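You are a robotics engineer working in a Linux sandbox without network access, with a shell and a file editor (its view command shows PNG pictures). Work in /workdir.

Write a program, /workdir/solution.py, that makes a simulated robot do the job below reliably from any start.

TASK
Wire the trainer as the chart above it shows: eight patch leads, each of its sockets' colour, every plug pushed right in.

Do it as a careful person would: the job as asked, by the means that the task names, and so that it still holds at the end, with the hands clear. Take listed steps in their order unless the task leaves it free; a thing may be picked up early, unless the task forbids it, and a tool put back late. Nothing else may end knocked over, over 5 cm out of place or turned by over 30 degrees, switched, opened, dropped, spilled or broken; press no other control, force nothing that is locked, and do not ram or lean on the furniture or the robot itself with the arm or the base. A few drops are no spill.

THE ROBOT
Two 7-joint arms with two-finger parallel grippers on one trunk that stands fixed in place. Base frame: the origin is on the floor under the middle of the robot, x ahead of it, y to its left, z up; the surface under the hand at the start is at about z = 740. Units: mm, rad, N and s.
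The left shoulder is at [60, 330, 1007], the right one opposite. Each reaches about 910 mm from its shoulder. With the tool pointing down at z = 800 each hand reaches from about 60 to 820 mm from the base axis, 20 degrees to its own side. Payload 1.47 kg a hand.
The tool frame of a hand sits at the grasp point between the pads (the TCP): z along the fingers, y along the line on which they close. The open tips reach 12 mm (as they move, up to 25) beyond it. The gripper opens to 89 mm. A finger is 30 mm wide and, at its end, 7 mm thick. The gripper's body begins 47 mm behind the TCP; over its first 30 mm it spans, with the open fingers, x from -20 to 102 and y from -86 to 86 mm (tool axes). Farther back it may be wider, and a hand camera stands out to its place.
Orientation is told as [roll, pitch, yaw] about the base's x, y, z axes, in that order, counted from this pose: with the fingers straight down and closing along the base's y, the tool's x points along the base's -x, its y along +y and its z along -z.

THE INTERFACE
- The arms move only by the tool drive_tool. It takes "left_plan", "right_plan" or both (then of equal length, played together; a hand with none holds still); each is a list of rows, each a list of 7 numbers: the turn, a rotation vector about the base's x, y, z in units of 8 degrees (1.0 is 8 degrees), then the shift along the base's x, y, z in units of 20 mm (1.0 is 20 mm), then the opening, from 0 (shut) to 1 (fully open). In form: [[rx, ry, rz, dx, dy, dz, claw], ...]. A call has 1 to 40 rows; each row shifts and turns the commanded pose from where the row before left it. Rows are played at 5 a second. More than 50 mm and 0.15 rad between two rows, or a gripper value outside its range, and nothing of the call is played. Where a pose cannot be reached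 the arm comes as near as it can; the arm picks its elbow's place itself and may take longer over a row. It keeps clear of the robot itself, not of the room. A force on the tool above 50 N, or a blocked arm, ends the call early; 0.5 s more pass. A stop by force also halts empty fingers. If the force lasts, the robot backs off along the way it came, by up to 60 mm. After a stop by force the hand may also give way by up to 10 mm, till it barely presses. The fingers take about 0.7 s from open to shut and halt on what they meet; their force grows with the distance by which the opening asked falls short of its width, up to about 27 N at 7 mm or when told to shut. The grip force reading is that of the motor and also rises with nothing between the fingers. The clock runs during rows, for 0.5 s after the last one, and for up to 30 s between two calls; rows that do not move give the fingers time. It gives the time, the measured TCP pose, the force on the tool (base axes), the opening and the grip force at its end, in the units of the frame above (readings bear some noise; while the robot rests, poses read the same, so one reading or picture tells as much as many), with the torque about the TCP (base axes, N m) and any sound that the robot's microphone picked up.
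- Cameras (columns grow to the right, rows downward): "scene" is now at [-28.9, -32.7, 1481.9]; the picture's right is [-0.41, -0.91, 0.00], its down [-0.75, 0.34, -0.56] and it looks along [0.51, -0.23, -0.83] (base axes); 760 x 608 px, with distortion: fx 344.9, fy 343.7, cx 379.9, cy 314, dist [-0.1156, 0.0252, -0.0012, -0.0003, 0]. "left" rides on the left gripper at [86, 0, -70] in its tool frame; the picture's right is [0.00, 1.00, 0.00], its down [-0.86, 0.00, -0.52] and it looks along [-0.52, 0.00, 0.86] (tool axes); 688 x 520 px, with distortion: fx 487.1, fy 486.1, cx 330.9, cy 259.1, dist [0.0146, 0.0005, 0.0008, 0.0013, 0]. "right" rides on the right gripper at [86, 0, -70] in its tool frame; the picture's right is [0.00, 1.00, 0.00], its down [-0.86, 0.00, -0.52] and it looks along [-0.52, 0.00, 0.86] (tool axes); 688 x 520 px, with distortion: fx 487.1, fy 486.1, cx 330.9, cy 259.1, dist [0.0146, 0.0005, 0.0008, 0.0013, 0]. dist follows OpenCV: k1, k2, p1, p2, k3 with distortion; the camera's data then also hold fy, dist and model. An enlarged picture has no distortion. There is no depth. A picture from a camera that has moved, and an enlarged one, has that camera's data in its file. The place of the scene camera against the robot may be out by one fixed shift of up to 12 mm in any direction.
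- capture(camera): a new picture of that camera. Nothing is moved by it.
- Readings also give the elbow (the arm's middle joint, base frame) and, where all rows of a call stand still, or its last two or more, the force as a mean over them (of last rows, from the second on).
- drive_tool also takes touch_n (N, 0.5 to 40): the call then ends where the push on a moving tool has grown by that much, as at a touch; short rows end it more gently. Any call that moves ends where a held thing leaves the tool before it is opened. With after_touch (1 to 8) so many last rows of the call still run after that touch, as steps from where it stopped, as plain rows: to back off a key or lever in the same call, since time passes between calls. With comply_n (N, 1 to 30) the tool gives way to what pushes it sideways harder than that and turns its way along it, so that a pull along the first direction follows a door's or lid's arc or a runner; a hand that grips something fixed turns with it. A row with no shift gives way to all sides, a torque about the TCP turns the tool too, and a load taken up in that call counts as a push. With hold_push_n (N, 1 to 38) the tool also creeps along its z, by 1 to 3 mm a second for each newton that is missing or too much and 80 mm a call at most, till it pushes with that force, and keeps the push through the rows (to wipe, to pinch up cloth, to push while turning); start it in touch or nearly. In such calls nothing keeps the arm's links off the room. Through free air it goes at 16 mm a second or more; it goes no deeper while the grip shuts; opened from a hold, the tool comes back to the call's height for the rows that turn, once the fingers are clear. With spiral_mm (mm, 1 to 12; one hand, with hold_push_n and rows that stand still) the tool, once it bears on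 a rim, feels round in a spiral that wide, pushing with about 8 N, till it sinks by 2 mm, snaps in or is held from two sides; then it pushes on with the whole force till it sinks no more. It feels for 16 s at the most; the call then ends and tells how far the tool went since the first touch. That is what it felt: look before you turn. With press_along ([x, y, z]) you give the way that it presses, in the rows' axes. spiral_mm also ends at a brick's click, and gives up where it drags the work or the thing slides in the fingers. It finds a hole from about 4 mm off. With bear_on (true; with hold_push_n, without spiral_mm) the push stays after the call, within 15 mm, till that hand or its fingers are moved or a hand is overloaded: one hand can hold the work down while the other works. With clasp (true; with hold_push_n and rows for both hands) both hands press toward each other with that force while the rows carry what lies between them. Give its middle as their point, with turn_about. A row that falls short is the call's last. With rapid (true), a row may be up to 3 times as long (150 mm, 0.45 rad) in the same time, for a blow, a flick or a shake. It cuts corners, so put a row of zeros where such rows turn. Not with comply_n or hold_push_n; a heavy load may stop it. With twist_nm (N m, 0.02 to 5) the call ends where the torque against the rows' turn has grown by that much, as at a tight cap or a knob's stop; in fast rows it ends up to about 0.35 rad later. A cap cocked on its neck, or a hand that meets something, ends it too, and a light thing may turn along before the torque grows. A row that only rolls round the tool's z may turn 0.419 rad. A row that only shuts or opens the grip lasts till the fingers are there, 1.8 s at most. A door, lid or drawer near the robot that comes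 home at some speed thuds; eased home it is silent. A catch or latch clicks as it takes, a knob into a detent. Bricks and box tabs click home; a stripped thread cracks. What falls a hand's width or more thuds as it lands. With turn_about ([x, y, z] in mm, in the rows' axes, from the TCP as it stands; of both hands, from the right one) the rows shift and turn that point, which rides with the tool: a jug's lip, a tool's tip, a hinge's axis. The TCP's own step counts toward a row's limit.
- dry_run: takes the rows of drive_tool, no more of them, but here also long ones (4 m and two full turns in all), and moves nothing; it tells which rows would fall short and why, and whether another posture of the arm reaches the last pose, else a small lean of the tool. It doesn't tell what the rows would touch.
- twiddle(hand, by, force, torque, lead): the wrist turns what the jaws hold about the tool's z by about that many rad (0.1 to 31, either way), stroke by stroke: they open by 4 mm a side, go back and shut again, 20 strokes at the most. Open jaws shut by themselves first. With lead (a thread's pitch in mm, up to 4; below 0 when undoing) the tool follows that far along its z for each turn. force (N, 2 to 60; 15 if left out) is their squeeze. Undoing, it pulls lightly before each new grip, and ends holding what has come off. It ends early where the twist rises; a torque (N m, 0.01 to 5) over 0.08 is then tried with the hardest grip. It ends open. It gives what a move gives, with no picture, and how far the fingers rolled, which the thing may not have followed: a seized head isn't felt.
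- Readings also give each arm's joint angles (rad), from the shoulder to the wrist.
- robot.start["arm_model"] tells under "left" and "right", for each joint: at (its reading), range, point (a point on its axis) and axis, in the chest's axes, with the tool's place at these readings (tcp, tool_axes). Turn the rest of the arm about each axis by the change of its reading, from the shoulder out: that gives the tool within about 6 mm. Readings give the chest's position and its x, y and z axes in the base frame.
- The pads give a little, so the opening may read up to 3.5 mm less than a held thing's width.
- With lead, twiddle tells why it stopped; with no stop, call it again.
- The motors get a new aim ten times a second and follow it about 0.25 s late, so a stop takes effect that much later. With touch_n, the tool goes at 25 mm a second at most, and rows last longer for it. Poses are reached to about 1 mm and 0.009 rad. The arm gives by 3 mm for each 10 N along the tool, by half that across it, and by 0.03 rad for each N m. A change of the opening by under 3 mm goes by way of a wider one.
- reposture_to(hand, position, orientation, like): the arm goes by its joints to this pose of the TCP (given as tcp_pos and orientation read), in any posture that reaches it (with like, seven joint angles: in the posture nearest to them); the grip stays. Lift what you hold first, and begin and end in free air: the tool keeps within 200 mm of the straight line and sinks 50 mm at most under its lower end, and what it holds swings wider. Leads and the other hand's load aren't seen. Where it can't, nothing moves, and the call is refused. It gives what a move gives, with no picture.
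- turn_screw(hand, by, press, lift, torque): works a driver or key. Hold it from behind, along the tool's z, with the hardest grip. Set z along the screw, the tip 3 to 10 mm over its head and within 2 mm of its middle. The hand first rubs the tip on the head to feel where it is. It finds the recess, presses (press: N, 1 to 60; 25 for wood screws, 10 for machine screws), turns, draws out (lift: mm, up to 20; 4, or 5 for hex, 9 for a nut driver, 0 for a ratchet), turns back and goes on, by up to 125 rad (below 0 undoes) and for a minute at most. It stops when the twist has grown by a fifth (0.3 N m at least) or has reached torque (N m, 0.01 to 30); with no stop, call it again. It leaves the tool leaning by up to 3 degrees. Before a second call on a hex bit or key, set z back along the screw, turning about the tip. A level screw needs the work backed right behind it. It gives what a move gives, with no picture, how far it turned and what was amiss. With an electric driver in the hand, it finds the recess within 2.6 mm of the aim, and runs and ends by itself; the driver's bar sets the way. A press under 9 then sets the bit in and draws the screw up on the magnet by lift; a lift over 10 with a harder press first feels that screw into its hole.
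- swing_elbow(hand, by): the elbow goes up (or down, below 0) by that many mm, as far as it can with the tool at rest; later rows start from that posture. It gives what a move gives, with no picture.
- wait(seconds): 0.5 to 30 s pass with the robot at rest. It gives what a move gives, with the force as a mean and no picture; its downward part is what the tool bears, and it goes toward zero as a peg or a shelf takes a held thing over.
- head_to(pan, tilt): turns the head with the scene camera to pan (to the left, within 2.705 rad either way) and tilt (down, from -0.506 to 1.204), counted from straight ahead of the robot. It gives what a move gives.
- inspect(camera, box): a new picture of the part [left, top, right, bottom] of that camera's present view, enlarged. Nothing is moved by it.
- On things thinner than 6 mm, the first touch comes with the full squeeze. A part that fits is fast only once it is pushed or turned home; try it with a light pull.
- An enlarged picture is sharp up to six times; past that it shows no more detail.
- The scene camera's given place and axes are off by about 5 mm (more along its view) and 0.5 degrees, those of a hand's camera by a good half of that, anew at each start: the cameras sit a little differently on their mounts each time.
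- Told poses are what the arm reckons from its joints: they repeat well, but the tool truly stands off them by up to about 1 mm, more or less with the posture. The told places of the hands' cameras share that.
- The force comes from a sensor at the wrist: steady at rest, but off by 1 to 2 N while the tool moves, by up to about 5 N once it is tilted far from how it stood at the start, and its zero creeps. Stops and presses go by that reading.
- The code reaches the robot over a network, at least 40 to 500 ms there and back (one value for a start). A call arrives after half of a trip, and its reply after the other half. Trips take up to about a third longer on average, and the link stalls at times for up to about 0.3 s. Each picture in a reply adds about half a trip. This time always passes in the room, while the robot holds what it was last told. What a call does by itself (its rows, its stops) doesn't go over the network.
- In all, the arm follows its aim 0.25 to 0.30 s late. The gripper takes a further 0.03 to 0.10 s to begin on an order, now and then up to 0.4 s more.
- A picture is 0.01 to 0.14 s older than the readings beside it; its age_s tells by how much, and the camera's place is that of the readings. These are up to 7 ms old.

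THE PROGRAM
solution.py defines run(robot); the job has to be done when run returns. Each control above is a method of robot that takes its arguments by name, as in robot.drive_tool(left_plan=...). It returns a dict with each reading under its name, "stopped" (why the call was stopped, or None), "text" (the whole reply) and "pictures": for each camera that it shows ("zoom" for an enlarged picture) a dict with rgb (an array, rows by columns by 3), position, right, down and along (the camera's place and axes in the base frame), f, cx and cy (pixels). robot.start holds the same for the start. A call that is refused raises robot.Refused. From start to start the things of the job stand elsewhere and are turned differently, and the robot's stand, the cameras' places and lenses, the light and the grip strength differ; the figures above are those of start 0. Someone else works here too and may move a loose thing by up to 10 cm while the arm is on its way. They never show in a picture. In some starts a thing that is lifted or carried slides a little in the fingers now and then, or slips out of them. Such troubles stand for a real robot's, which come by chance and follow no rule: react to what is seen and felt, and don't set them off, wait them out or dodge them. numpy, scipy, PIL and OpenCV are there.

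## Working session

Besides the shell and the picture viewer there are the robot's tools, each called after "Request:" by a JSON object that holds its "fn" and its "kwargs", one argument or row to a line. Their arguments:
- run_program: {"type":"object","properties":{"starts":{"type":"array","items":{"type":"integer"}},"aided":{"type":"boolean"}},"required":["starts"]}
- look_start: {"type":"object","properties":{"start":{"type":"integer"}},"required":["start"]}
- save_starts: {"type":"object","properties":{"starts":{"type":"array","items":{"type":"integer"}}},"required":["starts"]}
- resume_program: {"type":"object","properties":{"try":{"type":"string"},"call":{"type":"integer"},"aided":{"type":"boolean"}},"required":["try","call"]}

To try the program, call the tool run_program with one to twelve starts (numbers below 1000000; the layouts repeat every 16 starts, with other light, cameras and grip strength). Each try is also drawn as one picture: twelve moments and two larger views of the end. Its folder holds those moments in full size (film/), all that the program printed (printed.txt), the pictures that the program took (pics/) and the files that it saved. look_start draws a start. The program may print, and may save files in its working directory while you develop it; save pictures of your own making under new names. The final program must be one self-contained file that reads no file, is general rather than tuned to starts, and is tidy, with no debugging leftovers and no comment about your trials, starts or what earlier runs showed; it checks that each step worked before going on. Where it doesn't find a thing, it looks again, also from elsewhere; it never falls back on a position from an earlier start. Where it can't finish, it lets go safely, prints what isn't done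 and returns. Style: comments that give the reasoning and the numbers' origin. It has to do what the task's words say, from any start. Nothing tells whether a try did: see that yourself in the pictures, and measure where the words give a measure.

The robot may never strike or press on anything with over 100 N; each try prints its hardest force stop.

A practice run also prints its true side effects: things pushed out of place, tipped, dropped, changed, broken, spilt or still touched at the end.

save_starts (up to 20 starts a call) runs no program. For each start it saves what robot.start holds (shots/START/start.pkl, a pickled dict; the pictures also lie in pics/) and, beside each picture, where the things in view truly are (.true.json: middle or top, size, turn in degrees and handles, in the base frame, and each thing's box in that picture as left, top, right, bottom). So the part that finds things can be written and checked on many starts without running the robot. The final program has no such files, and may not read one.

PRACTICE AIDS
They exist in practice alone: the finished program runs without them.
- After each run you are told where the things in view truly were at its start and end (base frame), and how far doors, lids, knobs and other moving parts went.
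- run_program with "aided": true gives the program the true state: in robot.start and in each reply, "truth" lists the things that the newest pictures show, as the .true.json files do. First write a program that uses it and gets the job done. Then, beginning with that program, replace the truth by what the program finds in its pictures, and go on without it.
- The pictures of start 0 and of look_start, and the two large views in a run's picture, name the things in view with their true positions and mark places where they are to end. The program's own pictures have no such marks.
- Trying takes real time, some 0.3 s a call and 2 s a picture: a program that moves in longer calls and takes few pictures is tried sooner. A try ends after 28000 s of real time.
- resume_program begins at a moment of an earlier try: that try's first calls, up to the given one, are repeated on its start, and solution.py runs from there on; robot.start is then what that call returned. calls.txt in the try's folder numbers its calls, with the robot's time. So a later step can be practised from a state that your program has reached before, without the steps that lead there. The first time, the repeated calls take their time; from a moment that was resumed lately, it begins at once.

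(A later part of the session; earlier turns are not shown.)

```bash
cd /workdir && cat src/10_geometry.py src/20_arm.py src/30_camera.py
```

```text
import copy
import itertools
from collections import namedtuple

import numpy as np
import cv2
from scipy import ndimage
from scipy.optimize import least_squares, linear_sum_assignment
from scipy.spatial.transform import Rotation

UP = np.array([0.0, 0.0, 1.0])
TOOL_DOWN = np.diag([-1.0, 1.0, -1.0])   # tool axes (columns) at roll = pitch = yaw = 0
HANDS = ("left", "right")
OTHER, SIDE = {"left": "right", "right": "left"}, {"left": 1, "right": -1}
BENCH_Z = 740.0                          # from the task: where to begin seeking the trainer

# The trainer and its bench, measured from camera pictures (mm). The bench frame has its origin
# on the bench under the middle of the sloping face, x toward the wall, y to the left, z up.
PITCH, ROW_GAP, RING_R = 42.0, 84.0, 9.0
FACE_Z = 90.0                            # height of the face's middle
FACE_N = np.array([-1.0, 0.0, 1.0]) / np.sqrt(2)     # the face slopes at 45 degrees
FACE_UP = np.array([1.0, 0.0, 1.0]) / np.sqrt(2)
BOX_FRONT, BOX_BACK, BOX_SIDE, BOX_TOP = -68.0, 120.0, 184.0, 159.0
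BENCH_FRONT, BENCH_BACK, BENCH_SIDE = -255.0, 240.0, 728.0
# The chart is a board behind the trainer that leans back by 22 degrees.
CHART_FOOT, CHART_UP, CHART_SIDE = np.array([121.0, 0.0, 150.0]), np.array([0.375, 0.0, 0.927]), 210.0
# Sockets 0-7 are the upper row and 8-15 the lower one, each from left to right.
SOCKETS = np.array([FACE_Z * UP + row * ROW_GAP * FACE_UP + [0, (3.5 - i) * PITCH, 0]
                    for row in (0.5, -0.5) for i in range(8)])

# A plug, along its axis from the front face of its body (mm), measured from close pictures.
PIN_LEN, BODY_LEN, PLUG_LEN, BODY_R, TAIL_R = 16.0, 31.0, 42.0, 6.5, 2.8
CORD_LEN, CORD_R = 280.0, 1.5
AROUND = 65                              # how far about a lying plug other leads are noted

# The lower corner of a nearly shut finger pad on the camera's side, in the tool frame.
PAD_CORNER = np.array([15.0, 0.0, 25.0])
FULL_OPEN = 89.0


def unit(v):
    v = np.asarray(v, float)
    return v / np.linalg.norm(v, axis=-1, keepdims=True)


def turn(axis, degrees):
    return Rotation.from_rotvec(unit(axis) * np.radians(degrees)).as_matrix()


def angle_between(Ra, Rb):
    return Rotation.from_matrix(Ra @ Rb.T).magnitude()


def hold_frame(pin, back, slant):
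    """Tool axes that hold a plug pointing along `pin`, with the hand on the side `back` of it
    and `slant` degrees between pin and fingers. The camera is then behind the plug."""
    pin = unit(pin)
    back = unit(back - pin * (back @ pin))
    c, s = np.cos(np.radians(slant)), np.sin(np.radians(slant))
    z, x = c * pin - s * back, -s * pin - c * back
    return np.column_stack([x, np.cross(z, x), z])


def line_of_poses(a, b, step=15.0, step_rad=0.08):
    """Evenly spaced poses (position, axes) after a, up to and including b."""
    rv = Rotation.from_matrix(b[1] @ a[1].T).as_rotvec()
    n = max(1, int(np.ceil(max(np.linalg.norm(b[0] - a[0]) / step, np.linalg.norm(rv) / step_rad))))
    return [(a[0] + (b[0] - a[0]) * k / n, Rotation.from_rotvec(rv * k / n).as_matrix() @ a[1])
            for k in range(1, n + 1)]


def eased(path):
    """The poses of successive rows, each step spread over one second, and that twice. A hanging lead
    is a pendulum with a period of about a second, which such a move leaves at rest.
    The path may turn about one axis only."""
    steps = np.array([[*(b[0] - a[0]), *Rotation.from_matrix(b[1] @ a[1].T).as_rotvec()] for a, b in zip(path, path[1:])])
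    second = np.ones(5) / 5
    sums = np.cumsum([np.convolve(np.convolve(s, second), second) for s in steps.T], axis=1).T
    return path[:1] + [(path[0][0] + s[:3], Rotation.from_rotvec(s[3:]).as_matrix() @ path[0][1]) for s in sums]


class Bench:
    """Where the bench frame lies in the robot's base frame."""

    def __init__(self, origin, yaw):
        self.origin, self.yaw = np.array(origin, float), float(yaw)
        self.axes = turn(UP, np.degrees(yaw))

    def point(self, p):
        return self.origin + np.asarray(p, float) @ self.axes.T

    def way(self, d):
        return np.asarray(d, float) @ self.axes.T

    def local(self, p):
        return (np.asarray(p, float) - self.origin) @ self.axes

    @staticmethod
    def trainer_gap(q):
        """Distance of bench-frame points from the trainer's case (negative inside)."""
        over_face = (q - FACE_Z * UP) @ FACE_N
        profile = np.maximum.reduce([over_face, BOX_FRONT - q[..., 0], q[..., 0] - BOX_BACK,
                                     q[..., 2] - BOX_TOP])
        side = np.abs(q[..., 1]) - BOX_SIDE
        return np.where((profile > 0) & (side > 0), np.hypot(profile, side), np.maximum(profile, side))

    def gap(self, p):
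        """Distance of base-frame points from bench top, trainer, chart, back wall and left wall."""
        q = self.local(p)
        chart = np.hypot(np.maximum((q - CHART_FOOT) @ np.cross(CHART_UP, [0, 1, 0]), 0),
                         np.maximum(np.abs(q[..., 1]) - CHART_SIDE, 0))
        return np.minimum.reduce([q[..., 2], BENCH_BACK - 10 - q[..., 0], BENCH_SIDE - q[..., 1],
                                  self.trainer_gap(q), chart - 10])


class Arm:
    """Kinematics of one arm from robot.start["arm_model"], with spheres for its bulk.

    drive_tool solves the joints locally and stalls at a joint's end, so postures are chosen here."""

    # Spheres: (index of the joint that carries it, offset from that joint's point with all joints
    # at zero, radius). The radii are generous guesses from the scene camera's view of the arm.
    LINK_BALLS = [(1, (0, 0, 110), 68), (1, (0, 0, 200), 62), (3, (0, 0, 0), 100),
                  (3, (-77, 0, 95), 68), (3, (-77, 0, 180), 55), (3, (-77, 0, 260), 62),
                  (4, (0, 0, 0), 80), (5, (-76, 0, 0), 58), (5, (-76, 0, 60), 48)]
    # Spheres in the tool frame: flange, body, cable box, knuckles, camera and its bracket, fingers.
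    HAND_BALLS = [((0, 0, -140), 42), ((0, 22, -100), 38), ((0, -22, -100), 38),
                  ((0, 50, -125), 25), ((0, -50, -125), 25), ((0, 30, -55), 22), ((0, -30, -55), 22),
                  ((86, 0, -72), 22), ((60, 0, -105), 16), ((0, 0, -15), 20), ((0, 0, 10), 10)]

    def __init__(self, start, hand):
        model, chest = start["arm_model"][hand], np.array(start["chest position"], float)
        self.hand = hand
        self.limits = np.array(model["range"], float)
        # Beyond these the wrist folds into the forearm, and the forearm into the upper arm.
        self.limits[5, 1] = min(self.limits[5, 1], 2.45)
        self.limits[3, 1] = min(self.limits[3, 1], 3.0)
        self._set(np.array(model["point"]) + chest, unit(model["axis"]), np.array(model["tcp"]) + chest,
                  Rotation.from_matrix(np.array(model["tool_axes"]).T).as_matrix())
        tcp, axes, points, joint_axes, _ = self.chain(-np.array([model["at"]], float))
        self._set(points[0], joint_axes[0], tcp[0], axes[0])
        self.shoulder = self.points[0]
        self.radii = np.array([b[2] for b in self.LINK_BALLS] + [b[1] for b in self.HAND_BALLS], float)
        self.rng = np.random.default_rng(1)

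    def _set(self, points, axes, tcp, tool):
        self.points, self.axes, self.tcp, self.tool = points, axes, tcp, tool
        self.skew = [np.cross(np.eye(3), a) for a in axes]

    def chain(self, Q):
        """For postures Q (n x 7): TCP, tool axes, joint points, joint axes and link rotations."""
        R, t = np.broadcast_to(np.eye(3), (len(Q), 3, 3)), np.zeros((len(Q), 3))
        points, axes, links = [], [], []
        sin, cos = np.sin(Q), np.cos(Q)
        for i, K in enumerate(self.skew):
            p = R @ self.points[i] + t
            points.append(p)
            axes.append(R @ self.axes[i])
            R = R @ (np.eye(3) + sin[:, i, None, None] * K + (1 - cos[:, i, None, None]) * (K @ K))
            t = p - R @ self.points[i]
            links.append(R)
        return R @ self.tcp + t, R @ self.tool, np.stack(points, 1), np.stack(axes, 1), links

    def pose(self, q):
        tcp, axes = self.chain(np.array([q], float))[:2]
        return tcp[0], axes[0]

    def balls(self, Q):
        tcp, axes, points, _, links = self.chain(Q)
        return np.stack([points[:, j] + links[j] @ np.array(o, float) for j, o, _ in self.LINK_BALLS]
                        + [tcp + axes @ np.array(o, float) for o, _ in self.HAND_BALLS], 1)

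    @staticmethod
    def _jacobian(tcp, points, axes):
        # Lengths count in units of 300 mm, so that they weigh about as much as radians.
        return np.concatenate([np.cross(axes, tcp[:, None] - points) / 300, axes], 2).transpose(0, 2, 1)

    def solve(self, pose, Q, rounds=40):
        """Damped least squares from each posture of Q. Returns the postures and which arrived."""
        Q = np.array(Q, float)
        low, high = self.limits[:, 0] + 0.06, self.limits[:, 1] - 0.06
        for _ in range(rounds + 1):
            tcp, R, points, axes, _ = self.chain(Q)
            miss = np.hstack([(pose[0] - tcp) / 300,
                              Rotation.from_matrix(pose[1] @ R.transpose(0, 2, 1)).as_rotvec()])
            size = np.linalg.norm(miss, axis=1, keepdims=True)
            if size.max() < 5e-4:
                break
            J = self._jacobian(tcp, points, axes)
            # A joint near its end is moved less, and the spare freedom is used to lead it away.
            near = np.clip(1 - (high - Q) / 0.4, 0, 1) - np.clip(1 - (Q - low) / 0.4, 0, 1)
            away = -0.25 * near * np.abs(near) * np.minimum(1, 8 * size)
            W = J * (1.02 - np.abs(near) ** 2)[:, None]
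            want = miss * np.minimum(1, 0.5 / (size + 1e-9)) - (J @ away[..., None])[..., 0]
            dual = np.linalg.solve(W @ J.transpose(0, 2, 1) + 4e-4 * np.eye(6), want[..., None])
            step = away + (W.transpose(0, 2, 1) @ dual)[..., 0]
            Q = np.clip(Q + step / np.maximum(1, np.abs(step).max(1, keepdims=True) / 0.6), low, high)
        return Q, size[:, 0] < 2e-3

    def postures(self, pose, near=None, count=72):
        """A spread of postures that reach the pose."""
        if np.linalg.norm(pose[0] - 247 * pose[1][:, 2] - self.shoulder) > 725:
            return np.zeros((0, 7))     # the wrist, 247 mm behind the TCP, is out of reach
        seeds = self.rng.uniform([-2.6, -1.2, -2.6, 1.0, -3, -1.3, -3], [2.6, 1.2, 2.6, 2.5, 3, 1.9, 3], (count, 7))
        if near is not None:
            seeds[:count // 3] = near + self.rng.normal(size=(count // 3, 7)) * 0.45
            seeds[0] = near
        Q, ok = self.solve(pose, np.clip(seeds, *self.limits.T))
        return Q[ok]

    def follow(self, Q, poses):
        """Carry postures along a line of poses. Returns all steps (poses x n x 7) and which got through."""
        steps, good = [], np.ones(len(Q), bool)
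        for pose in poses:
            nxt, ok = self.solve(pose, Q, 8)
            good &= ok & (np.abs(nxt - Q).max(1) < 0.45)
            Q = nxt
            steps.append(Q)
        return np.array(steps), good

    def strain(self, Q):
        """A cost that grows near the ends of the joints and near singular postures."""
        tcp, _, points, axes, _ = self.chain(Q)
        weakest = np.linalg.svd(self._jacobian(tcp, points, axes), compute_uv=False)[:, -1]
        room = np.minimum(Q - self.limits[:, 0], self.limits[:, 1] - Q)
        return (6 * (np.clip(1 - room / 0.45, 0, 1) ** 2).sum(1)
                + 8 * np.clip(1 - weakest / 0.25, 0, 1) ** 2)

    def clearance(self, Q, bench, other=None):
        """Per posture: how far the links, and how far the hand, stay from the room and the robot."""
        B, r, n = self.balls(Q), self.radii, len(self.LINK_BALLS)
        gap = bench.gap(B) if bench is not None else B[..., 2] - 900
        # The mast of the head stands at x = -100; the arm's own column is under its shoulder.
        gap = np.minimum(gap, np.hypot(B[..., 0] + 100, B[..., 1]) - np.where(B[..., 2] > 1350, 130, 60))
        column = B[:, 3:] - self.shoulder
        column[..., 2] = np.maximum(column[..., 2], 0)
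        gap[:, 3:] = np.minimum(gap[:, 3:], np.linalg.norm(column, axis=2) - 85)
        upper = np.linalg.norm(B[:, 6:, None] - B[:, None, :3], axis=3) - r[:3]
        gap[:, 6:] = np.minimum(gap[:, 6:], upper.min(2))
        fore = np.linalg.norm(B[:, n:, None] - B[:, None, 3:6], axis=3) - r[3:6]
        gap[:, n:] = np.minimum(gap[:, n:], fore.min(2) + 10)
        if other is not None:       # the robot itself halts its arms about 45 mm apart by these spheres
            gap = np.minimum(gap, (np.linalg.norm(B[:, :, None] - other[0], axis=3) - other[1]).min(2) - 50)
        gap -= r
        return gap[:, :n].min(1), gap[:, n:].min(1)

    def bulk(self, q):
        """Centres and radii of the whole arm at a posture, as an obstacle for the other one."""
        column = self.shoulder + np.outer([0, -120, -240], UP)
        return np.vstack([self.balls(np.array([q], float))[0], column]), np.r_[self.radii, 105, 70, 70]


class View:
    """One picture with its camera's place, for going between pixels and the base frame."""

    def __init__(self, picture):
        self.rgb = np.asarray(picture["rgb"], np.uint8)
        self.eye = np.array(picture["position"], float)
        self.axes = np.column_stack([picture["right"], picture["down"], picture["along"]]).astype(float)
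        self.K = np.array([[picture["f"], 0, picture["cx"]],
                           [0, picture.get("fy", picture["f"]), picture["cy"]], [0, 0, 1.0]])
        self.dist = np.array(picture.get("dist", np.zeros(5)), float)
        self.size = np.array(self.rgb.shape[1::-1])
        self.fingers = []       # corners of the solids of the camera's own gripper
        self._colours = None

    def project(self, points):
        p = (np.asarray(points, float) - self.eye) @ self.axes
        n = p[..., :2] / np.maximum(p[..., 2:], 1e-3)
        r2 = np.minimum((n ** 2).sum(-1, keepdims=True), 3.0)
        k1, k2, p1, p2, k3 = self.dist
        x, y = n[..., :1], n[..., 1:]
        n = n * (1 + r2 * (k1 + r2 * (k2 + r2 * k3))) + (r2 < 3.0) * np.concatenate(
            [2 * p1 * x * y + p2 * (r2 + 2 * x * x), p1 * (r2 + 2 * y * y) + 2 * p2 * x * y], -1)
        return np.clip(n * np.diag(self.K)[:2] + self.K[:2, 2], -1e4, 1e4)

    def shows(self, points, margin=0):
        uv = self.project(points)
        return ((uv >= margin) & (uv <= self.size - 1 - margin)).all(-1)

    def rays(self, pixels):
        n = cv2.undistortPoints(np.asarray(pixels, float).reshape(-1, 1, 2), self.K, self.dist)[:, 0]
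        return unit(np.column_stack([n, np.ones(len(n))]) @ self.axes.T)

    def on_plane(self, pixels, point, normal=UP):
        d = self.rays(pixels)
        return self.eye + d * (((point - self.eye) @ normal) / (d @ normal))[:, None]

    def sample(self, image, points):
        """Values of an image at the pixels of base-frame points (a x b x 3); 0 outside it."""
        uv = self.project(points).astype(np.float32)
        return cv2.remap(image, uv[..., 0], uv[..., 1], cv2.INTER_LINEAR)

    def colours(self):
        """For each lead colour, how surely (0 to 1) each pixel has it."""
        if self._colours is None:
            self._colours = colour_maps(self.rgb)
        return self._colours


# Hue (degrees), hue tolerance and least saturation of each colour. Bench, walls and the trainer's
# case stay under these saturations once the picture's colour cast is taken out.
COLOURS = {"red": (0, 22, 0.42), "yellow": (47, 17, 0.45), "green": (140, 35, 0.33), "blue": (217, 20, 0.52)}


def colour_maps(rgb):
    image = cv2.GaussianBlur(rgb.astype(np.float32), (0, 0), 0.7)
    few = image[::6, ::6].reshape(-1, 3)
    few = few[(few.min(1) > 0.55 * few.max(1)) & (few.max(1) > 50)]
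    if len(few) > 100:
        grey = np.median(few / few.mean(1, keepdims=True), axis=0)
        image = image / grey.astype(np.float32) ** 0.7
    hue, sat, val = cv2.split(cv2.cvtColor(image / 255, cv2.COLOR_RGB2HSV))
    lit = np.clip((val - 0.09) / 0.05, 0, 1)
    return {name: (np.clip((tol - np.abs((hue - h + 180) % 360 - 180)) / 8 + 0.5, 0, 1)
                   * np.clip((sat - s) / 0.24 + 0.5, 0, 1) * lit).astype(np.float32)
            for name, (h, tol, s) in COLOURS.items()}


class Mount:
    """The true place of a hand camera on its gripper. The told one is out by a few mm, which is
    more than a socket allows; the open fingers, whose place is known, show by how much."""

    def __init__(self, picture, pose):
        view = View(picture)
        self.eye, self.axes = (view.eye - pose[0]) @ pose[1], pose[1].T @ view.axes
        self.known = False

    def view(self, picture, pose, width):
        view = View(picture)
        view.eye, view.axes = pose[0] + pose[1] @ self.eye, pose[1] @ self.axes
        tip = 25 - 13 * (width / FULL_OPEN) ** 3        # the fingers swing back as they open
        view.fingers = [pose[0] + np.array([(x, side * (width / 2 + y), tip - z) for x in (-16, 16)
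                                            for y, z in ((-1, -1), (8, -1), (24, 42), (-6, 42), (24, 70), (-6, 70))])
                        @ pose[1].T for side in (-1, 1)]
        return view

    @staticmethod
    def finger_edges(width):
        """Outline edges of the open fingers in the tool frame: two ends and a point off the finger.
        They are the fingertip, the pad's end and the pad's far side."""
        edges = []
        for s in (-1, 1):
            y = s * width / 2
            edges += [((15.0, y + s * 3, 11.4), (15.0, y + s * 6, 11.4), (15.0, y + s * 4, 20)),
                      ((6.0, y, 11.4), (-9.0, y, 11.4), (0, y - s * 8, 11.4)),
                      ((-14.5, y, 5.0), (-14.5, y, -7.0), (-14.5, y - s * 8, 0))]
        return np.array(edges)

    def learn(self, picture, width):
        """Fit place and roll to the fingers' outline. False if the background is too dark for it."""
        view = View(picture)
        grey = cv2.GaussianBlur(view.rgb.max(2).astype(np.float32), (0, 0), 0.8)
        edges = self.finger_edges(width)
        along = np.linspace(0, 1, 9)[:, None]

        def outline(x):
            view.eye, view.axes = self.eye + x[:3], self.axes @ turn(UP, x[3])
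            uv = view.project(edges)
            normal = unit((uv[:, 1] - uv[:, 0])[:, ::-1] * [1, -1])
            normal *= np.sign(((uv[:, 2] - uv[:, 0]) * normal).sum(1))[:, None]
            return uv[:, None, 0] + along * (uv[:, None, 1] - uv[:, None, 0]), normal

        def pick(image, uv):
            return cv2.remap(image, *uv.astype(np.float32).transpose(2, 0, 1), cv2.INTER_LINEAR)

        # A coarse search for the offset that puts dark inside the outline and light outside it.
        dark = cv2.GaussianBlur((grey < 0.5 * np.percentile(grey, 60)).astype(np.float32), (0, 0), 2.0)
        normal = outline(np.zeros(4))[1]
        steps = np.arange(-7, 7.1, 0.7)
        tries = np.array([self.axes @ (a, b, c) for a in steps for b in steps for c in steps[::2]])
        uv = view.project(edges[None, :, :2].mean(2) - tries[:, None])
        x = np.r_[tries[(pick(dark, uv - 3 * normal) - pick(dark, uv + 3 * normal)).sum(1).argmax()], 0]
        for span in (7, 4):
            spots, normal = outline(x)
            t = np.arange(-span, span + 0.1, 0.5)
            uv = (spots[:, :, None] + t[:, None] * normal[:, None, None]).reshape(-1, len(t), 2)
            slope = np.gradient(pick(grey, uv), axis=1)
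            weight = np.clip(slope - 0.6 * slope.max(1, keepdims=True), 0, None) + 1e-9
            found = ((uv * weight[..., None]).sum(1) / weight.sum(1, keepdims=True)).reshape(spots.shape)
            sharp = (slope.max(1) > 3).reshape(spots.shape[:2])

            def misfit(x):
                spots, normal = outline(x)
                return np.r_[(((spots - found) * normal[:, None]).sum(2) * sharp).ravel(), x[3]]

            fit = least_squares(misfit, x, loss="soft_l1", f_scale=0.5)
            x = fit.x
        good = sharp & (np.abs(fit.fun[:-1]).reshape(sharp.shape) < 1.2)
        if good.sum(1).min() < 5:
            return False
        self.eye, self.axes, self.known = self.eye + x[:3], self.axes @ turn(UP, x[3]), True
        return True
```

```bash
cd /workdir && cat src/40_trainer.py src/45_plugs.py
```

```text
def round_blobs(view):
    """Pixel centres of the filled round patches of any lead colour."""
    found = []
    for chance in view.colours().values():
        for outline in cv2.findContours((chance > 0.5).astype(np.uint8), cv2.RETR_EXTERNAL, cv2.CHAIN_APPROX_NONE)[0]:
            if len(outline) >= 10:
                centre, (a, b), _ = cv2.fitEllipse(outline)
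                if a * b > 8 and min(a, b) > 0.5 * max(a, b) \
                        and abs(cv2.contourArea(outline) / (np.pi * a * b / 4) - 1) < 0.12:
                    found.append(centre)
    return np.array(found).reshape(-1, 2)


def find_trainer(view, bench_z):
    """The bench frame from the grid of sockets in a wide picture, or None."""
    blobs = round_blobs(view)
    if len(blobs) < 12:
        return None
    # Every blob is tried as every socket, at each turn of the trainer.
    best = (0, None, None)
    for yaw in np.radians(np.arange(-45, 46, 3)):
        grid = Bench(np.zeros(3), yaw).point(SOCKETS)
        origins = np.vstack([view.on_plane(blobs, (bench_z + g[2]) * UP) - g for g in grid])
        gaps = np.linalg.norm(view.project(origins[:, None] + grid)[:, :, None] - blobs, axis=3).min(2)
        gaps *= np.linalg.norm(origins - view.eye, axis=1)[:, None] / view.K[0, 0]
        score = np.clip(15 - gaps, 0, None).sum(1)
        if score.max() > best[0]:
            best = (score.max(), origins[score.argmax()], yaw)
    if best[1] is None:
        return None
    x = np.r_[best[1], best[2]]
    for limit in (15, 6):
        gaps = np.linalg.norm(view.project(Bench(x[:3], x[3]).point(SOCKETS))[:, None] - blobs, axis=2)
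        seen = gaps.min(1) * np.linalg.norm(x[:3] - view.eye) / view.K[0, 0] < limit
        # With an end column unseen the grid could as well lie one pitch further on.
        if seen.sum() < 12 or not seen[[0, 8]].any() or not seen[[7, 15]].any():
            return None
        match = blobs[gaps.argmin(1)[seen]]
        x = least_squares(lambda x: (view.project(Bench(x[:3], x[3]).point(SOCKETS[seen])) - match).ravel(),
                          x, loss="soft_l1", x_scale=[1, 1, 1, 0.01]).x
    return Bench(x[:3], x[3])


def socket_colours(view, bench):
    """The colour of each socket's ring, None where it is hidden."""
    t = np.linspace(0, 2 * np.pi, 16, endpoint=False)[:, None]
    rings = bench.point(SOCKETS[:, None] + 5.8 * (np.cos(t) * FACE_UP + np.sin(t) * [0, 1, 0]))
    share = np.array([view.sample(chance, rings).mean(1) for chance in view.colours().values()])
    return [list(COLOURS)[s.argmax()] if s.max() > 0.55 else None for s in share.T]


def face_patch(view, bench, image, centre, half, step):
    """A square of the trainer's face, seen straight on: rows go up the slope, columns to the left."""
    t = np.arange(-half, half + step / 2, step)
    return view.sample(image, bench.point(centre + t[:, None, None] * FACE_UP + t[None, :, None] * [0, 1, 0])), t


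def find_ring(view, bench, socket, colour, reach=9.0):
    """Where a socket's ring lies on the face as this picture shows it (bench frame), or None.
    A lead or a finger may cover up to about a third of its rim."""
    step = 0.3
    if colour is None or not view.shows(bench.point(SOCKETS[socket]), 20):
        return None
    patch, t = face_patch(view, bench, view.colours()[colour], SOCKETS[socket], reach + 13, step)
    k = np.arange(-40, 41) * step
    r = np.hypot(k[:, None], k)
    band, beyond = (r > 4.0) & (r < RING_R - 0.5), (r > RING_R + 0.7) & (r < 12)
    score = cv2.filter2D(patch, -1, (band / band.sum() - beyond / beyond.sum()).astype(np.float32))
    score[np.hypot(t[:, None], t) > reach] = -1
    if score.max() < 0.45:
        return None
    centre = np.array(np.unravel_index(score.argmax(), score.shape), float)
    # The rim, where the colour falls to half, is sampled all round and a circle is fitted to it.
    a = np.linspace(0, 2 * np.pi, 60, endpoint=False)
    ways, radii = np.column_stack([np.cos(a), np.sin(a)]), np.arange(RING_R - 2.4, RING_R + 2.41, 0.2)
    spokes = ndimage.map_coordinates(patch, (centre + ways[:, None] * radii[:, None] / step).transpose(2, 0, 1), order=1)
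    clean = (spokes[:, :4].min(1) > 0.6) & (spokes[:, -4:].max(1) < 0.3)
    if clean.sum() < 36:
        return None
    rim = radii[0] + 0.2 * ((spokes > 0.5).sum(1) - 0.5)
    fit = least_squares(lambda x: (ways @ x[:2] + x[2] - rim)[clean], [0, 0, RING_R], loss="cauchy", f_scale=0.2)
    if (np.abs(fit.fun) < 0.4).sum() < 34 or abs(fit.x[2] - RING_R) > 0.9:
        return None
    up, left = t[0] + centre * step + fit.x[:2]
    return SOCKETS[socket] + up * FACE_UP + [0, left, 0]


def ring_pixels(view, bench, colours, sockets=range(16), reach=9.0):
    """{socket: pixel} for the rings that a hand camera's picture shows clearly."""
    rings = {s: find_ring(view, bench, s, colours[s], reach) for s in sockets}
    return {s: view.project(bench.point(p)) for s, p in rings.items() if p is not None}


def refit_bench(bench, sightings, free_yaw=True):
    """The bench frame that best fits [(view, {socket: pixel})], held lightly to the old one."""
    def misfit(x):
        trial = Bench(x[:3], x[3])
        off = [(view.project(trial.point(SOCKETS[list(seen)])) - np.array(list(seen.values()))).ravel()
               for view, seen in sightings if seen]
        return np.concatenate(off + [(x[:3] - bench.origin) * 0.05, [(x[3] - bench.yaw) * (5 if free_yaw else 500)]])

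    x = least_squares(misfit, np.r_[bench.origin, bench.yaw], loss="soft_l1", x_scale=[1, 1, 1, 0.01]).x
    return Bench(x[:3], x[3])


def read_chart(view, bench, colours):
    """The (upper socket, lower socket) pairs that the chart joins, none if it can't be read.

    The chart draws the sockets as two rows of eight dots in the trainer's order, and each lead as
    a straight line in its colour. It is read in its own plane, at 1 mm a pixel."""
    left, up = np.arange(230, -230, -1.0), np.arange(330, 0, -1.0)
    board = bench.point(CHART_FOOT + up[:, None, None] * CHART_UP + left[None, :, None] * [0, 1, 0])
    maps = {name: view.sample(chance, board) for name, chance in view.colours().items()}
    disc = cv2.getStructuringElement(cv2.MORPH_ELLIPSE, (17, 17)).astype(np.float32)
    dots = []
    for name, chance in maps.items():
        # Lines fill under half of a 17 mm disc, even where they cross. The key's bars pass for
        # dots, but they come below the sixteen real ones.
        labels, n = ndimage.label(cv2.filter2D(chance, -1, disc / disc.sum()) > 0.6)
        dots += [(*ndimage.center_of_mass(labels == k), name) for k in range(1, n + 1)]
    dots.sort(key=lambda d: d[0])
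    if len(dots) < 16:
        return []
    dots = sorted(dots[:8], key=lambda d: d[1]) + sorted(dots[8:16], key=lambda d: d[1])
    if [d[2] for d in dots] != list(colours):
        return []
    pairs, t = [], np.linspace(0.15, 0.85, 50)[:, None]
    for upper in range(8):
        drawn = {}
        near = ndimage.maximum_filter(maps[colours[upper]], 5)
        for lower in range(8, 16):
            if colours[lower] == colours[upper]:
                line = np.array(dots[upper][:2]) * (1 - t) + np.array(dots[lower][:2]) * t
                drawn[lower] = (ndimage.map_coordinates(near, line.T, order=1) > 0.2).mean()
        lower = max(drawn, key=drawn.get)
        if drawn.pop(lower) < 0.75 or max(drawn.values(), default=0) > 0.6:
            return []
        pairs.append((upper, lower))
    return pairs if len({lower for _, lower in pairs}) == 8 else []


class Plug:
    """A plug: its colour, the middle of its body's front face and the way its pin points."""

    def __init__(self, colour, face, pin, outline=1.0):
        self.colour, self.face, self.pin = colour, np.array(face, float), unit(pin)
        self.outline = outline      # share of its outline that the picture showed clearly
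        self.around = None          # maps of the cords and the other plugs that lie beside it

    def at(self, behind):
        return self.face - np.multiply.outer(behind, self.pin)

    def matches(self, other, within=12.0):
        """Whether two sightings are of the same plug. Neighbours lie at least 13 mm apart."""
        return (self.colour == other.colour and self.pin @ other.pin > 0.9
                and np.linalg.norm(self.at(15) - other.at(15)) < within)

    def turned(self, degrees, behind):
        """The plug swung round on the bench, about a point of its axis."""
        pin = turn(UP, degrees) @ self.pin
        return Plug(self.colour, self.at(behind) + behind * pin, pin)

    def rims(self):
        """Points on the rims of body and cone; the plug's outline is their hull."""
        t = np.linspace(0, 2 * np.pi, 20, endpoint=False)[:, None]
        side = unit(np.cross(self.pin, [0.01, 0.02, 1]))
        ring = np.cos(t) * side + np.sin(t) * np.cross(side, self.pin)
        return np.vstack([self.at(0) + BODY_R * ring, self.at(BODY_LEN) + BODY_R * ring,
                          self.at(PLUG_LEN) + TAIL_R * ring])


def seated_plug(bench, socket, colour=None):
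    return Plug(colour, bench.point(SOCKETS[socket]), bench.way(-FACE_N))


def coloured(view, plug, colours):
    """The share of a plug's body that has one of these colours in a picture. Its front half is left
    out, since a socket's ring would show there."""
    side = unit(np.cross(plug.pin, plug.face - view.eye))
    points = plug.at(np.arange(18.0, BODY_LEN, 2))[:, None] + np.arange(-4, 5, 2)[:, None] * side
    return view.sample(np.max([view.colours()[c] for c in colours], axis=0), points).mean()


def fit_plug(view, place, x, spread, reaches=(3.5, 2.0, 1.5)):
    """Fit the outline of the plug place(x) to its colour's edges. x is held to its first value
    within `spread`; `reaches` (mm) is how far edges are sought in each round. Returns x and the plug."""
    first = x = np.array(x, float)
    plug = place(x)
    chance = view.colours()[plug.colour]
    scale = view.K[0, 0] / ((plug.at(15) - view.eye) @ view.axes[:, 2])      # pixels to the mm
    for reach in reaches:
        uv = view.project(place(x).rims())
        hull = cv2.convexHull(uv.astype(np.float32), returnPoints=False)[:, 0]
        sides = uv[np.roll(hull, -1)] - uv[hull]
        ends = np.r_[0, np.cumsum(np.linalg.norm(sides, axis=1))]
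        along = (np.arange(80) + 0.5) / 80 * ends[-1]
        k = np.searchsorted(ends, along) - 1
        share = ((along - ends[k]) / (ends[k + 1] - ends[k]))[:, None]

        def outline(x):
            uv = view.project(place(x).rims())
            return uv[hull[k]] * (1 - share) + uv[np.roll(hull, -1)[k]] * share

        spots = outline(x)
        normal = unit(sides[k][:, ::-1] * [1, -1])
        normal *= np.sign(((spots - spots.mean(0)) * normal).sum(1))[:, None]
        t = np.linspace(-1, 1, 29) * max(reach * scale, 3.0)
        profile = cv2.remap(chance, *(spots[:, None] + t[:, None] * normal[:, None]).astype(np.float32)
                            .transpose(2, 0, 1), cv2.INTER_LINEAR)
        # Only stretches with the colour inside and none outside count: the cord, or another
        # plug of the same colour, spoils the rest.
        clean = (profile[:, :3].min(1) > 0.55) & (profile[:, -3:].max(1) < 0.35)
        edge = t[0] + (t[1] - t[0]) * (np.clip(2 * profile - 0.5, 0, 1).sum(1) - 0.5)
        found = spots + edge[:, None] * normal

        def misfit(v):
            # The last unknown widens the outline all round, as blur does to a patch of colour.
            off = (((outline(v[:-1]) - found) * normal).sum(1) + v[-1]) / max(0.4 * scale, 0.7)
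            return np.r_[off * clean, (v[:-1] - first) / spread, v[-1] / 0.5]

        fit = least_squares(misfit, np.r_[x, 0], loss="soft_l1", max_nfev=12)
        x = fit.x[:-1]
    plug = place(x)
    plug.outline = (clean & (np.abs(fit.fun[:80]) < 2)).mean()
    return x, plug


def hull_mask(view, solids):
    """The pixels covered by convex solids, each given by its corners."""
    mask = np.zeros(view.rgb.shape[:2], np.uint8)
    for corners in solids:
        corners = corners[(corners - view.eye) @ view.axes[:, 2] > 5]
        if len(corners) > 2:
            cv2.fillConvexPoly(mask, cv2.convexHull(view.project(corners).astype(np.int32)), 1)
    return mask


def hidden_mask(view, bench, plugged):
    """Where a picture doesn't show the bench top: trainer, plugs in it, chart and own fingers."""
    profile = [(BOX_FRONT, 0), (BOX_FRONT, 23), (68, BOX_TOP), (BOX_BACK, BOX_TOP), (BOX_BACK, 0)]
    solids = [bench.point([(x, y, z) for x, z in profile for y in np.linspace(-BOX_SIDE, BOX_SIDE, 9)]),
              bench.point([CHART_FOOT + u * CHART_UP + [0, y, 0] for u in np.linspace(0, 330, 9)
                           for y in np.linspace(-CHART_SIDE, CHART_SIDE, 9)])]
    solids += [seated_plug(bench, s).rims() for s in plugged]
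    return hull_mask(view, solids + view.fingers)


class Flat:
    """A picture laid out flat on a plane at some height over the bench, in squares of 1 mm."""

    ANGLES = np.radians(np.arange(0, 360, 7.5))
    MARGIN = 45

    def __init__(self, view, bench, plugged, height):
        x, y = np.meshgrid(np.arange(BENCH_FRONT - 40, BENCH_BACK, 1.0), np.arange(-650, 650, 1.0), indexing="ij")
        self.points = bench.point(np.stack([x, y, np.full_like(x, height)], -1))
        self.uv = view.project(self.points).astype(np.float32)
        self.free = 1 - hidden_mask(view, bench, plugged)

    def of(self, image):
        return cv2.remap(image * self.free, self.uv[..., 0], self.uv[..., 1], cv2.INTER_LINEAR)

    def match(self, flat, cells, parts):
        """Score a pattern at these cells, for each of the ANGLES. Its parts are (points, weight), with
        points given as mm behind the cell and mm to the side."""
        points = np.array([p for part, _ in parts for p in part], float)
        weights = np.concatenate([[w / len(part)] * len(part) for part, w in parts])
        ways = np.column_stack([np.cos(self.ANGLES), np.sin(self.ANGLES)])[:, None]
        offsets = np.rint(-points[:, :1] * ways + points[:, 1:] * ways[..., ::-1] * [-1, 1]).astype(int) + self.MARGIN
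        flat = np.pad(flat, self.MARGIN)
        return np.array([flat[cells[:, :1] + o[:, 0], cells[:, 1:] + o[:, 1]] @ weights for o in offsets])


def lying_plugs(view, bench, plugged, colours=COLOURS):
    """The plugs that lie on the bench in a picture."""
    plane, plugs = Flat(view, bench, plugged, BODY_R), []
    # A plug seen from above, from the middle of its body: body and cone, and round about it.
    # What differs between its two ends tells which way it points.
    body = [(a, s) for a in range(-14, 15, 4) for s in (-4, 0, 4)]
    rear = [(a, s) for a in (18, 21) for s in (-2, 2)] + [(a, 0) for a in (24, 27, 30)]
    beside = [(a, s) for a in range(-13, 15, 5) for s in (-11, 11)]
    bare = [(-22, s) for s in (-4, 0, 4)] + [(-25, 0), (-28, 0)] + [(a, s) for a in (25, 29) for s in (-7, 7)]
    for colour in colours:
        flat = plane.of(view.colours()[colour])
        thick = cv2.blur(flat, (7, 7)) > 0.7        # a cord alone is too thin for this
        cells = np.argwhere(thick[::2, ::2]) * 2
        if not 0 < len(cells) < 20000:
            continue
        score = plane.match(flat, cells, ((body, 0.7), (rear, 0.3), (beside, -0.3), (bare, -0.3)))
        best, taken = score.max(0), []
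        for k in np.argsort(-best):
            if best[k] < 0.6:
                break
            middle = plane.points[tuple(cells[k])]
            if any(np.linalg.norm(p.at(np.arange(-4, 44, 3.0)) - middle, axis=1).min() < 9.5 for p in taken):
                continue

            def place(v):
                pin = bench.way([np.cos(v[2]), np.sin(v[2]), 0])
                return Plug(colour, middle + [v[0], v[1], 0] + pin * BODY_LEN / 2, pin)

            taken.append(fit_plug(view, place, [0, 0, plane.ANGLES[score[:, k].argmax()]], [3, 3, 0.15])[1])
        plugs += [p for p in taken if p.outline > 0.4]
    return plugs


def bare_cords(view, bench, plugged, colour, near):
    """Straight stretches of cord with room for a finger on each side, the nearest to a point first.
    Each is given as a plug whose face is the stretch's middle."""
    plane, found = Flat(view, bench, plugged, CORD_R), []
    own, every = plane.of(view.colours()[colour]), plane.of(np.max(list(view.colours().values()), axis=0))
    x, y, _ = np.moveaxis(bench.local(plane.points), -1, 0)
    # The loops of finished leads hang over the bench up to 70 mm from the trainer.
    cells = np.argwhere((own > 0.5) & (x > BENCH_FRONT + 8) & ((x < BOX_FRONT - 70) | (np.abs(y) > BOX_SIDE + 25))
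                        & (np.linalg.norm(plane.points - near, axis=2) < 220))
    if not len(cells):
        return found
    line = plane.match(own, cells, [([(a, 0) for a in range(-12, 13, 2)], 1.0)])
    sides = plane.match(every, cells, [([(a, side * s) for a in range(-16, 17, 4) for s in (6, 9, 12, 15, 18)
                                         for side in (-1, 1)], 1.0)])
    score = np.where(line > 0.5, line - 8 * sides, -np.inf)
    points = plane.points[tuple(cells.T)]
    for k in np.argsort(np.linalg.norm(points - near, axis=1) / 60 - score.max(0)):
        if score[:, k].max() > 0 and all(np.linalg.norm(points[k] - p.face) > 20 for p in found):
            angle = plane.ANGLES[score[:, k].argmax()]
            found.append(Plug(colour, points[k], bench.way([np.cos(angle), np.sin(angle), 0])))
    return found


def surroundings(view, plug, others):
    """Two maps in squares of 1 mm, with a lying plug's face in the middle: of everything that the
    picture shows of leads beside it, and of what among that stands as high as a plug."""
    own = cv2.dilate(hull_mask(view, [plug.rims()]), np.ones((3, 3), np.uint8),
                     iterations=int(np.ceil(1.5 * view.K[0, 0] / np.linalg.norm(plug.face - view.eye))))
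    other = np.max([chance * (1 - own) if colour == plug.colour else chance
                    for colour, chance in view.colours().items()], axis=0)
    steps = np.arange(-AROUND, AROUND + 1.0)
    points = plug.at(steps)[:, None] + steps[:, None] * np.cross(UP, plug.pin)
    leads = view.sample(other, points - 2 * UP)
    # Even two cords side by side are under 7 mm wide. Pins have no colour, and are added.
    high = cv2.morphologyEx((leads > 0.5).astype(np.uint8), cv2.MORPH_OPEN, cv2.getStructuringElement(cv2.MORPH_ELLIPSE, (7, 7)))
    for pin in (p.at(np.arange(-PIN_LEN, 0, 2)) for p in others if p is not plug):
        high |= np.linalg.norm(points[:, :, None] - pin, axis=3).min(2) < 2.5
    return leads, high


def tied_to(view, plug, others):
    """For each of the other plugs, whether its colour runs on to it from a plug in the picture."""
    if not others:
        return []
    # Grown by about 4 mm, a cord is still in one piece where another one crosses it.
    grow = int(4 * view.K[0, 0] / np.linalg.norm(plug.face - view.eye)) * 2 + 1
    parts = ndimage.label(cv2.dilate((view.colours()[plug.colour] > 0.4).astype(np.uint8), np.ones((grow, grow))))[0]
    labels = [set(parts[hull_mask(view, [p.rims()]) > 0]) - {0} for p in [plug] + others]
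    return [int(bool(labels[0] & own)) for own in labels[1:]]


def gripped_plug(view, pose, likely):
    """How a plug sits in the fingers (tool axes), or None if it can't be made out. `likely` gives
    its place along its own axis, which the camera can't tell, as it sees the plug nearly end-on.

    Two arcs show on the hand's side: the rim of the body's face, as the first sharp edge beyond the
    body, and the end of the tail, which is lighter than the cone below it."""
    back, side = np.cross(likely.pin, [0, 1, 0]), np.array([0, 1.0, 0])
    image = cv2.GaussianBlur(view.rgb.astype(np.float32), (0, 0), 0.8)
    shifts, asides, t = np.arange(-10, 10, 0.1), np.arange(-1.5, 1.6, 0.25), np.linspace(-0.9, 0.9, 15)[:, None]

    def arcs(behind, radius):
        points = (likely.at(behind) + radius * (np.cos(t) * back + np.sin(t) * side)
                  + shifts[:, None, None, None] * back + asides[:, None, None] * side)
        return view.sample(image, pose[0] + points.reshape(len(shifts), -1, 3) @ pose[1].T).reshape(points.shape)

    def step(values, reach):
        return np.roll(values, -reach, 0) - np.roll(values, reach, 0)

    rim = np.percentile(np.linalg.norm(step(arcs(0, BODY_R), 4), axis=3), 35, axis=2)[5:-5].max(1)
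    # The plug is seldom more than 3 mm off its usual place; an edge further off is more often a shadow.
    likelier = rim * np.exp(-(shifts[5:-5] / 5) ** 2)
    peaks = np.flatnonzero((rim == ndimage.maximum_filter1d(rim, 15)) & (likelier > max(18, 0.3 * likelier.max())))
    if not len(peaks):
        return None
    front = shifts[5 + peaks[0]]
    light = np.log(arcs(PLUG_LEN, TAIL_R).max(3) + 10).mean(2)
    # Taking off the broad change leaves the sharp one, without the shading of the cone.
    end = (step(light, 9) / 3 - step(light, 3))[10:-10].max(1)
    end *= np.exp(-((shifts[10:-10] + 0.5 * front) / 7) ** 2)
    rear = shifts[10 + end.argmax()] if end.max() > 0.02 else 0.0
    DEV_log("gripped", "front %.1f (%.0f) rear %.1f (%.3f)" % (front, rim[peaks[0]], rear, end.max()))  # DEV
    face = likely.face + front * back
    return Plug(likely.colour, face, face - likely.at(PLUG_LEN) - rear * back)
```

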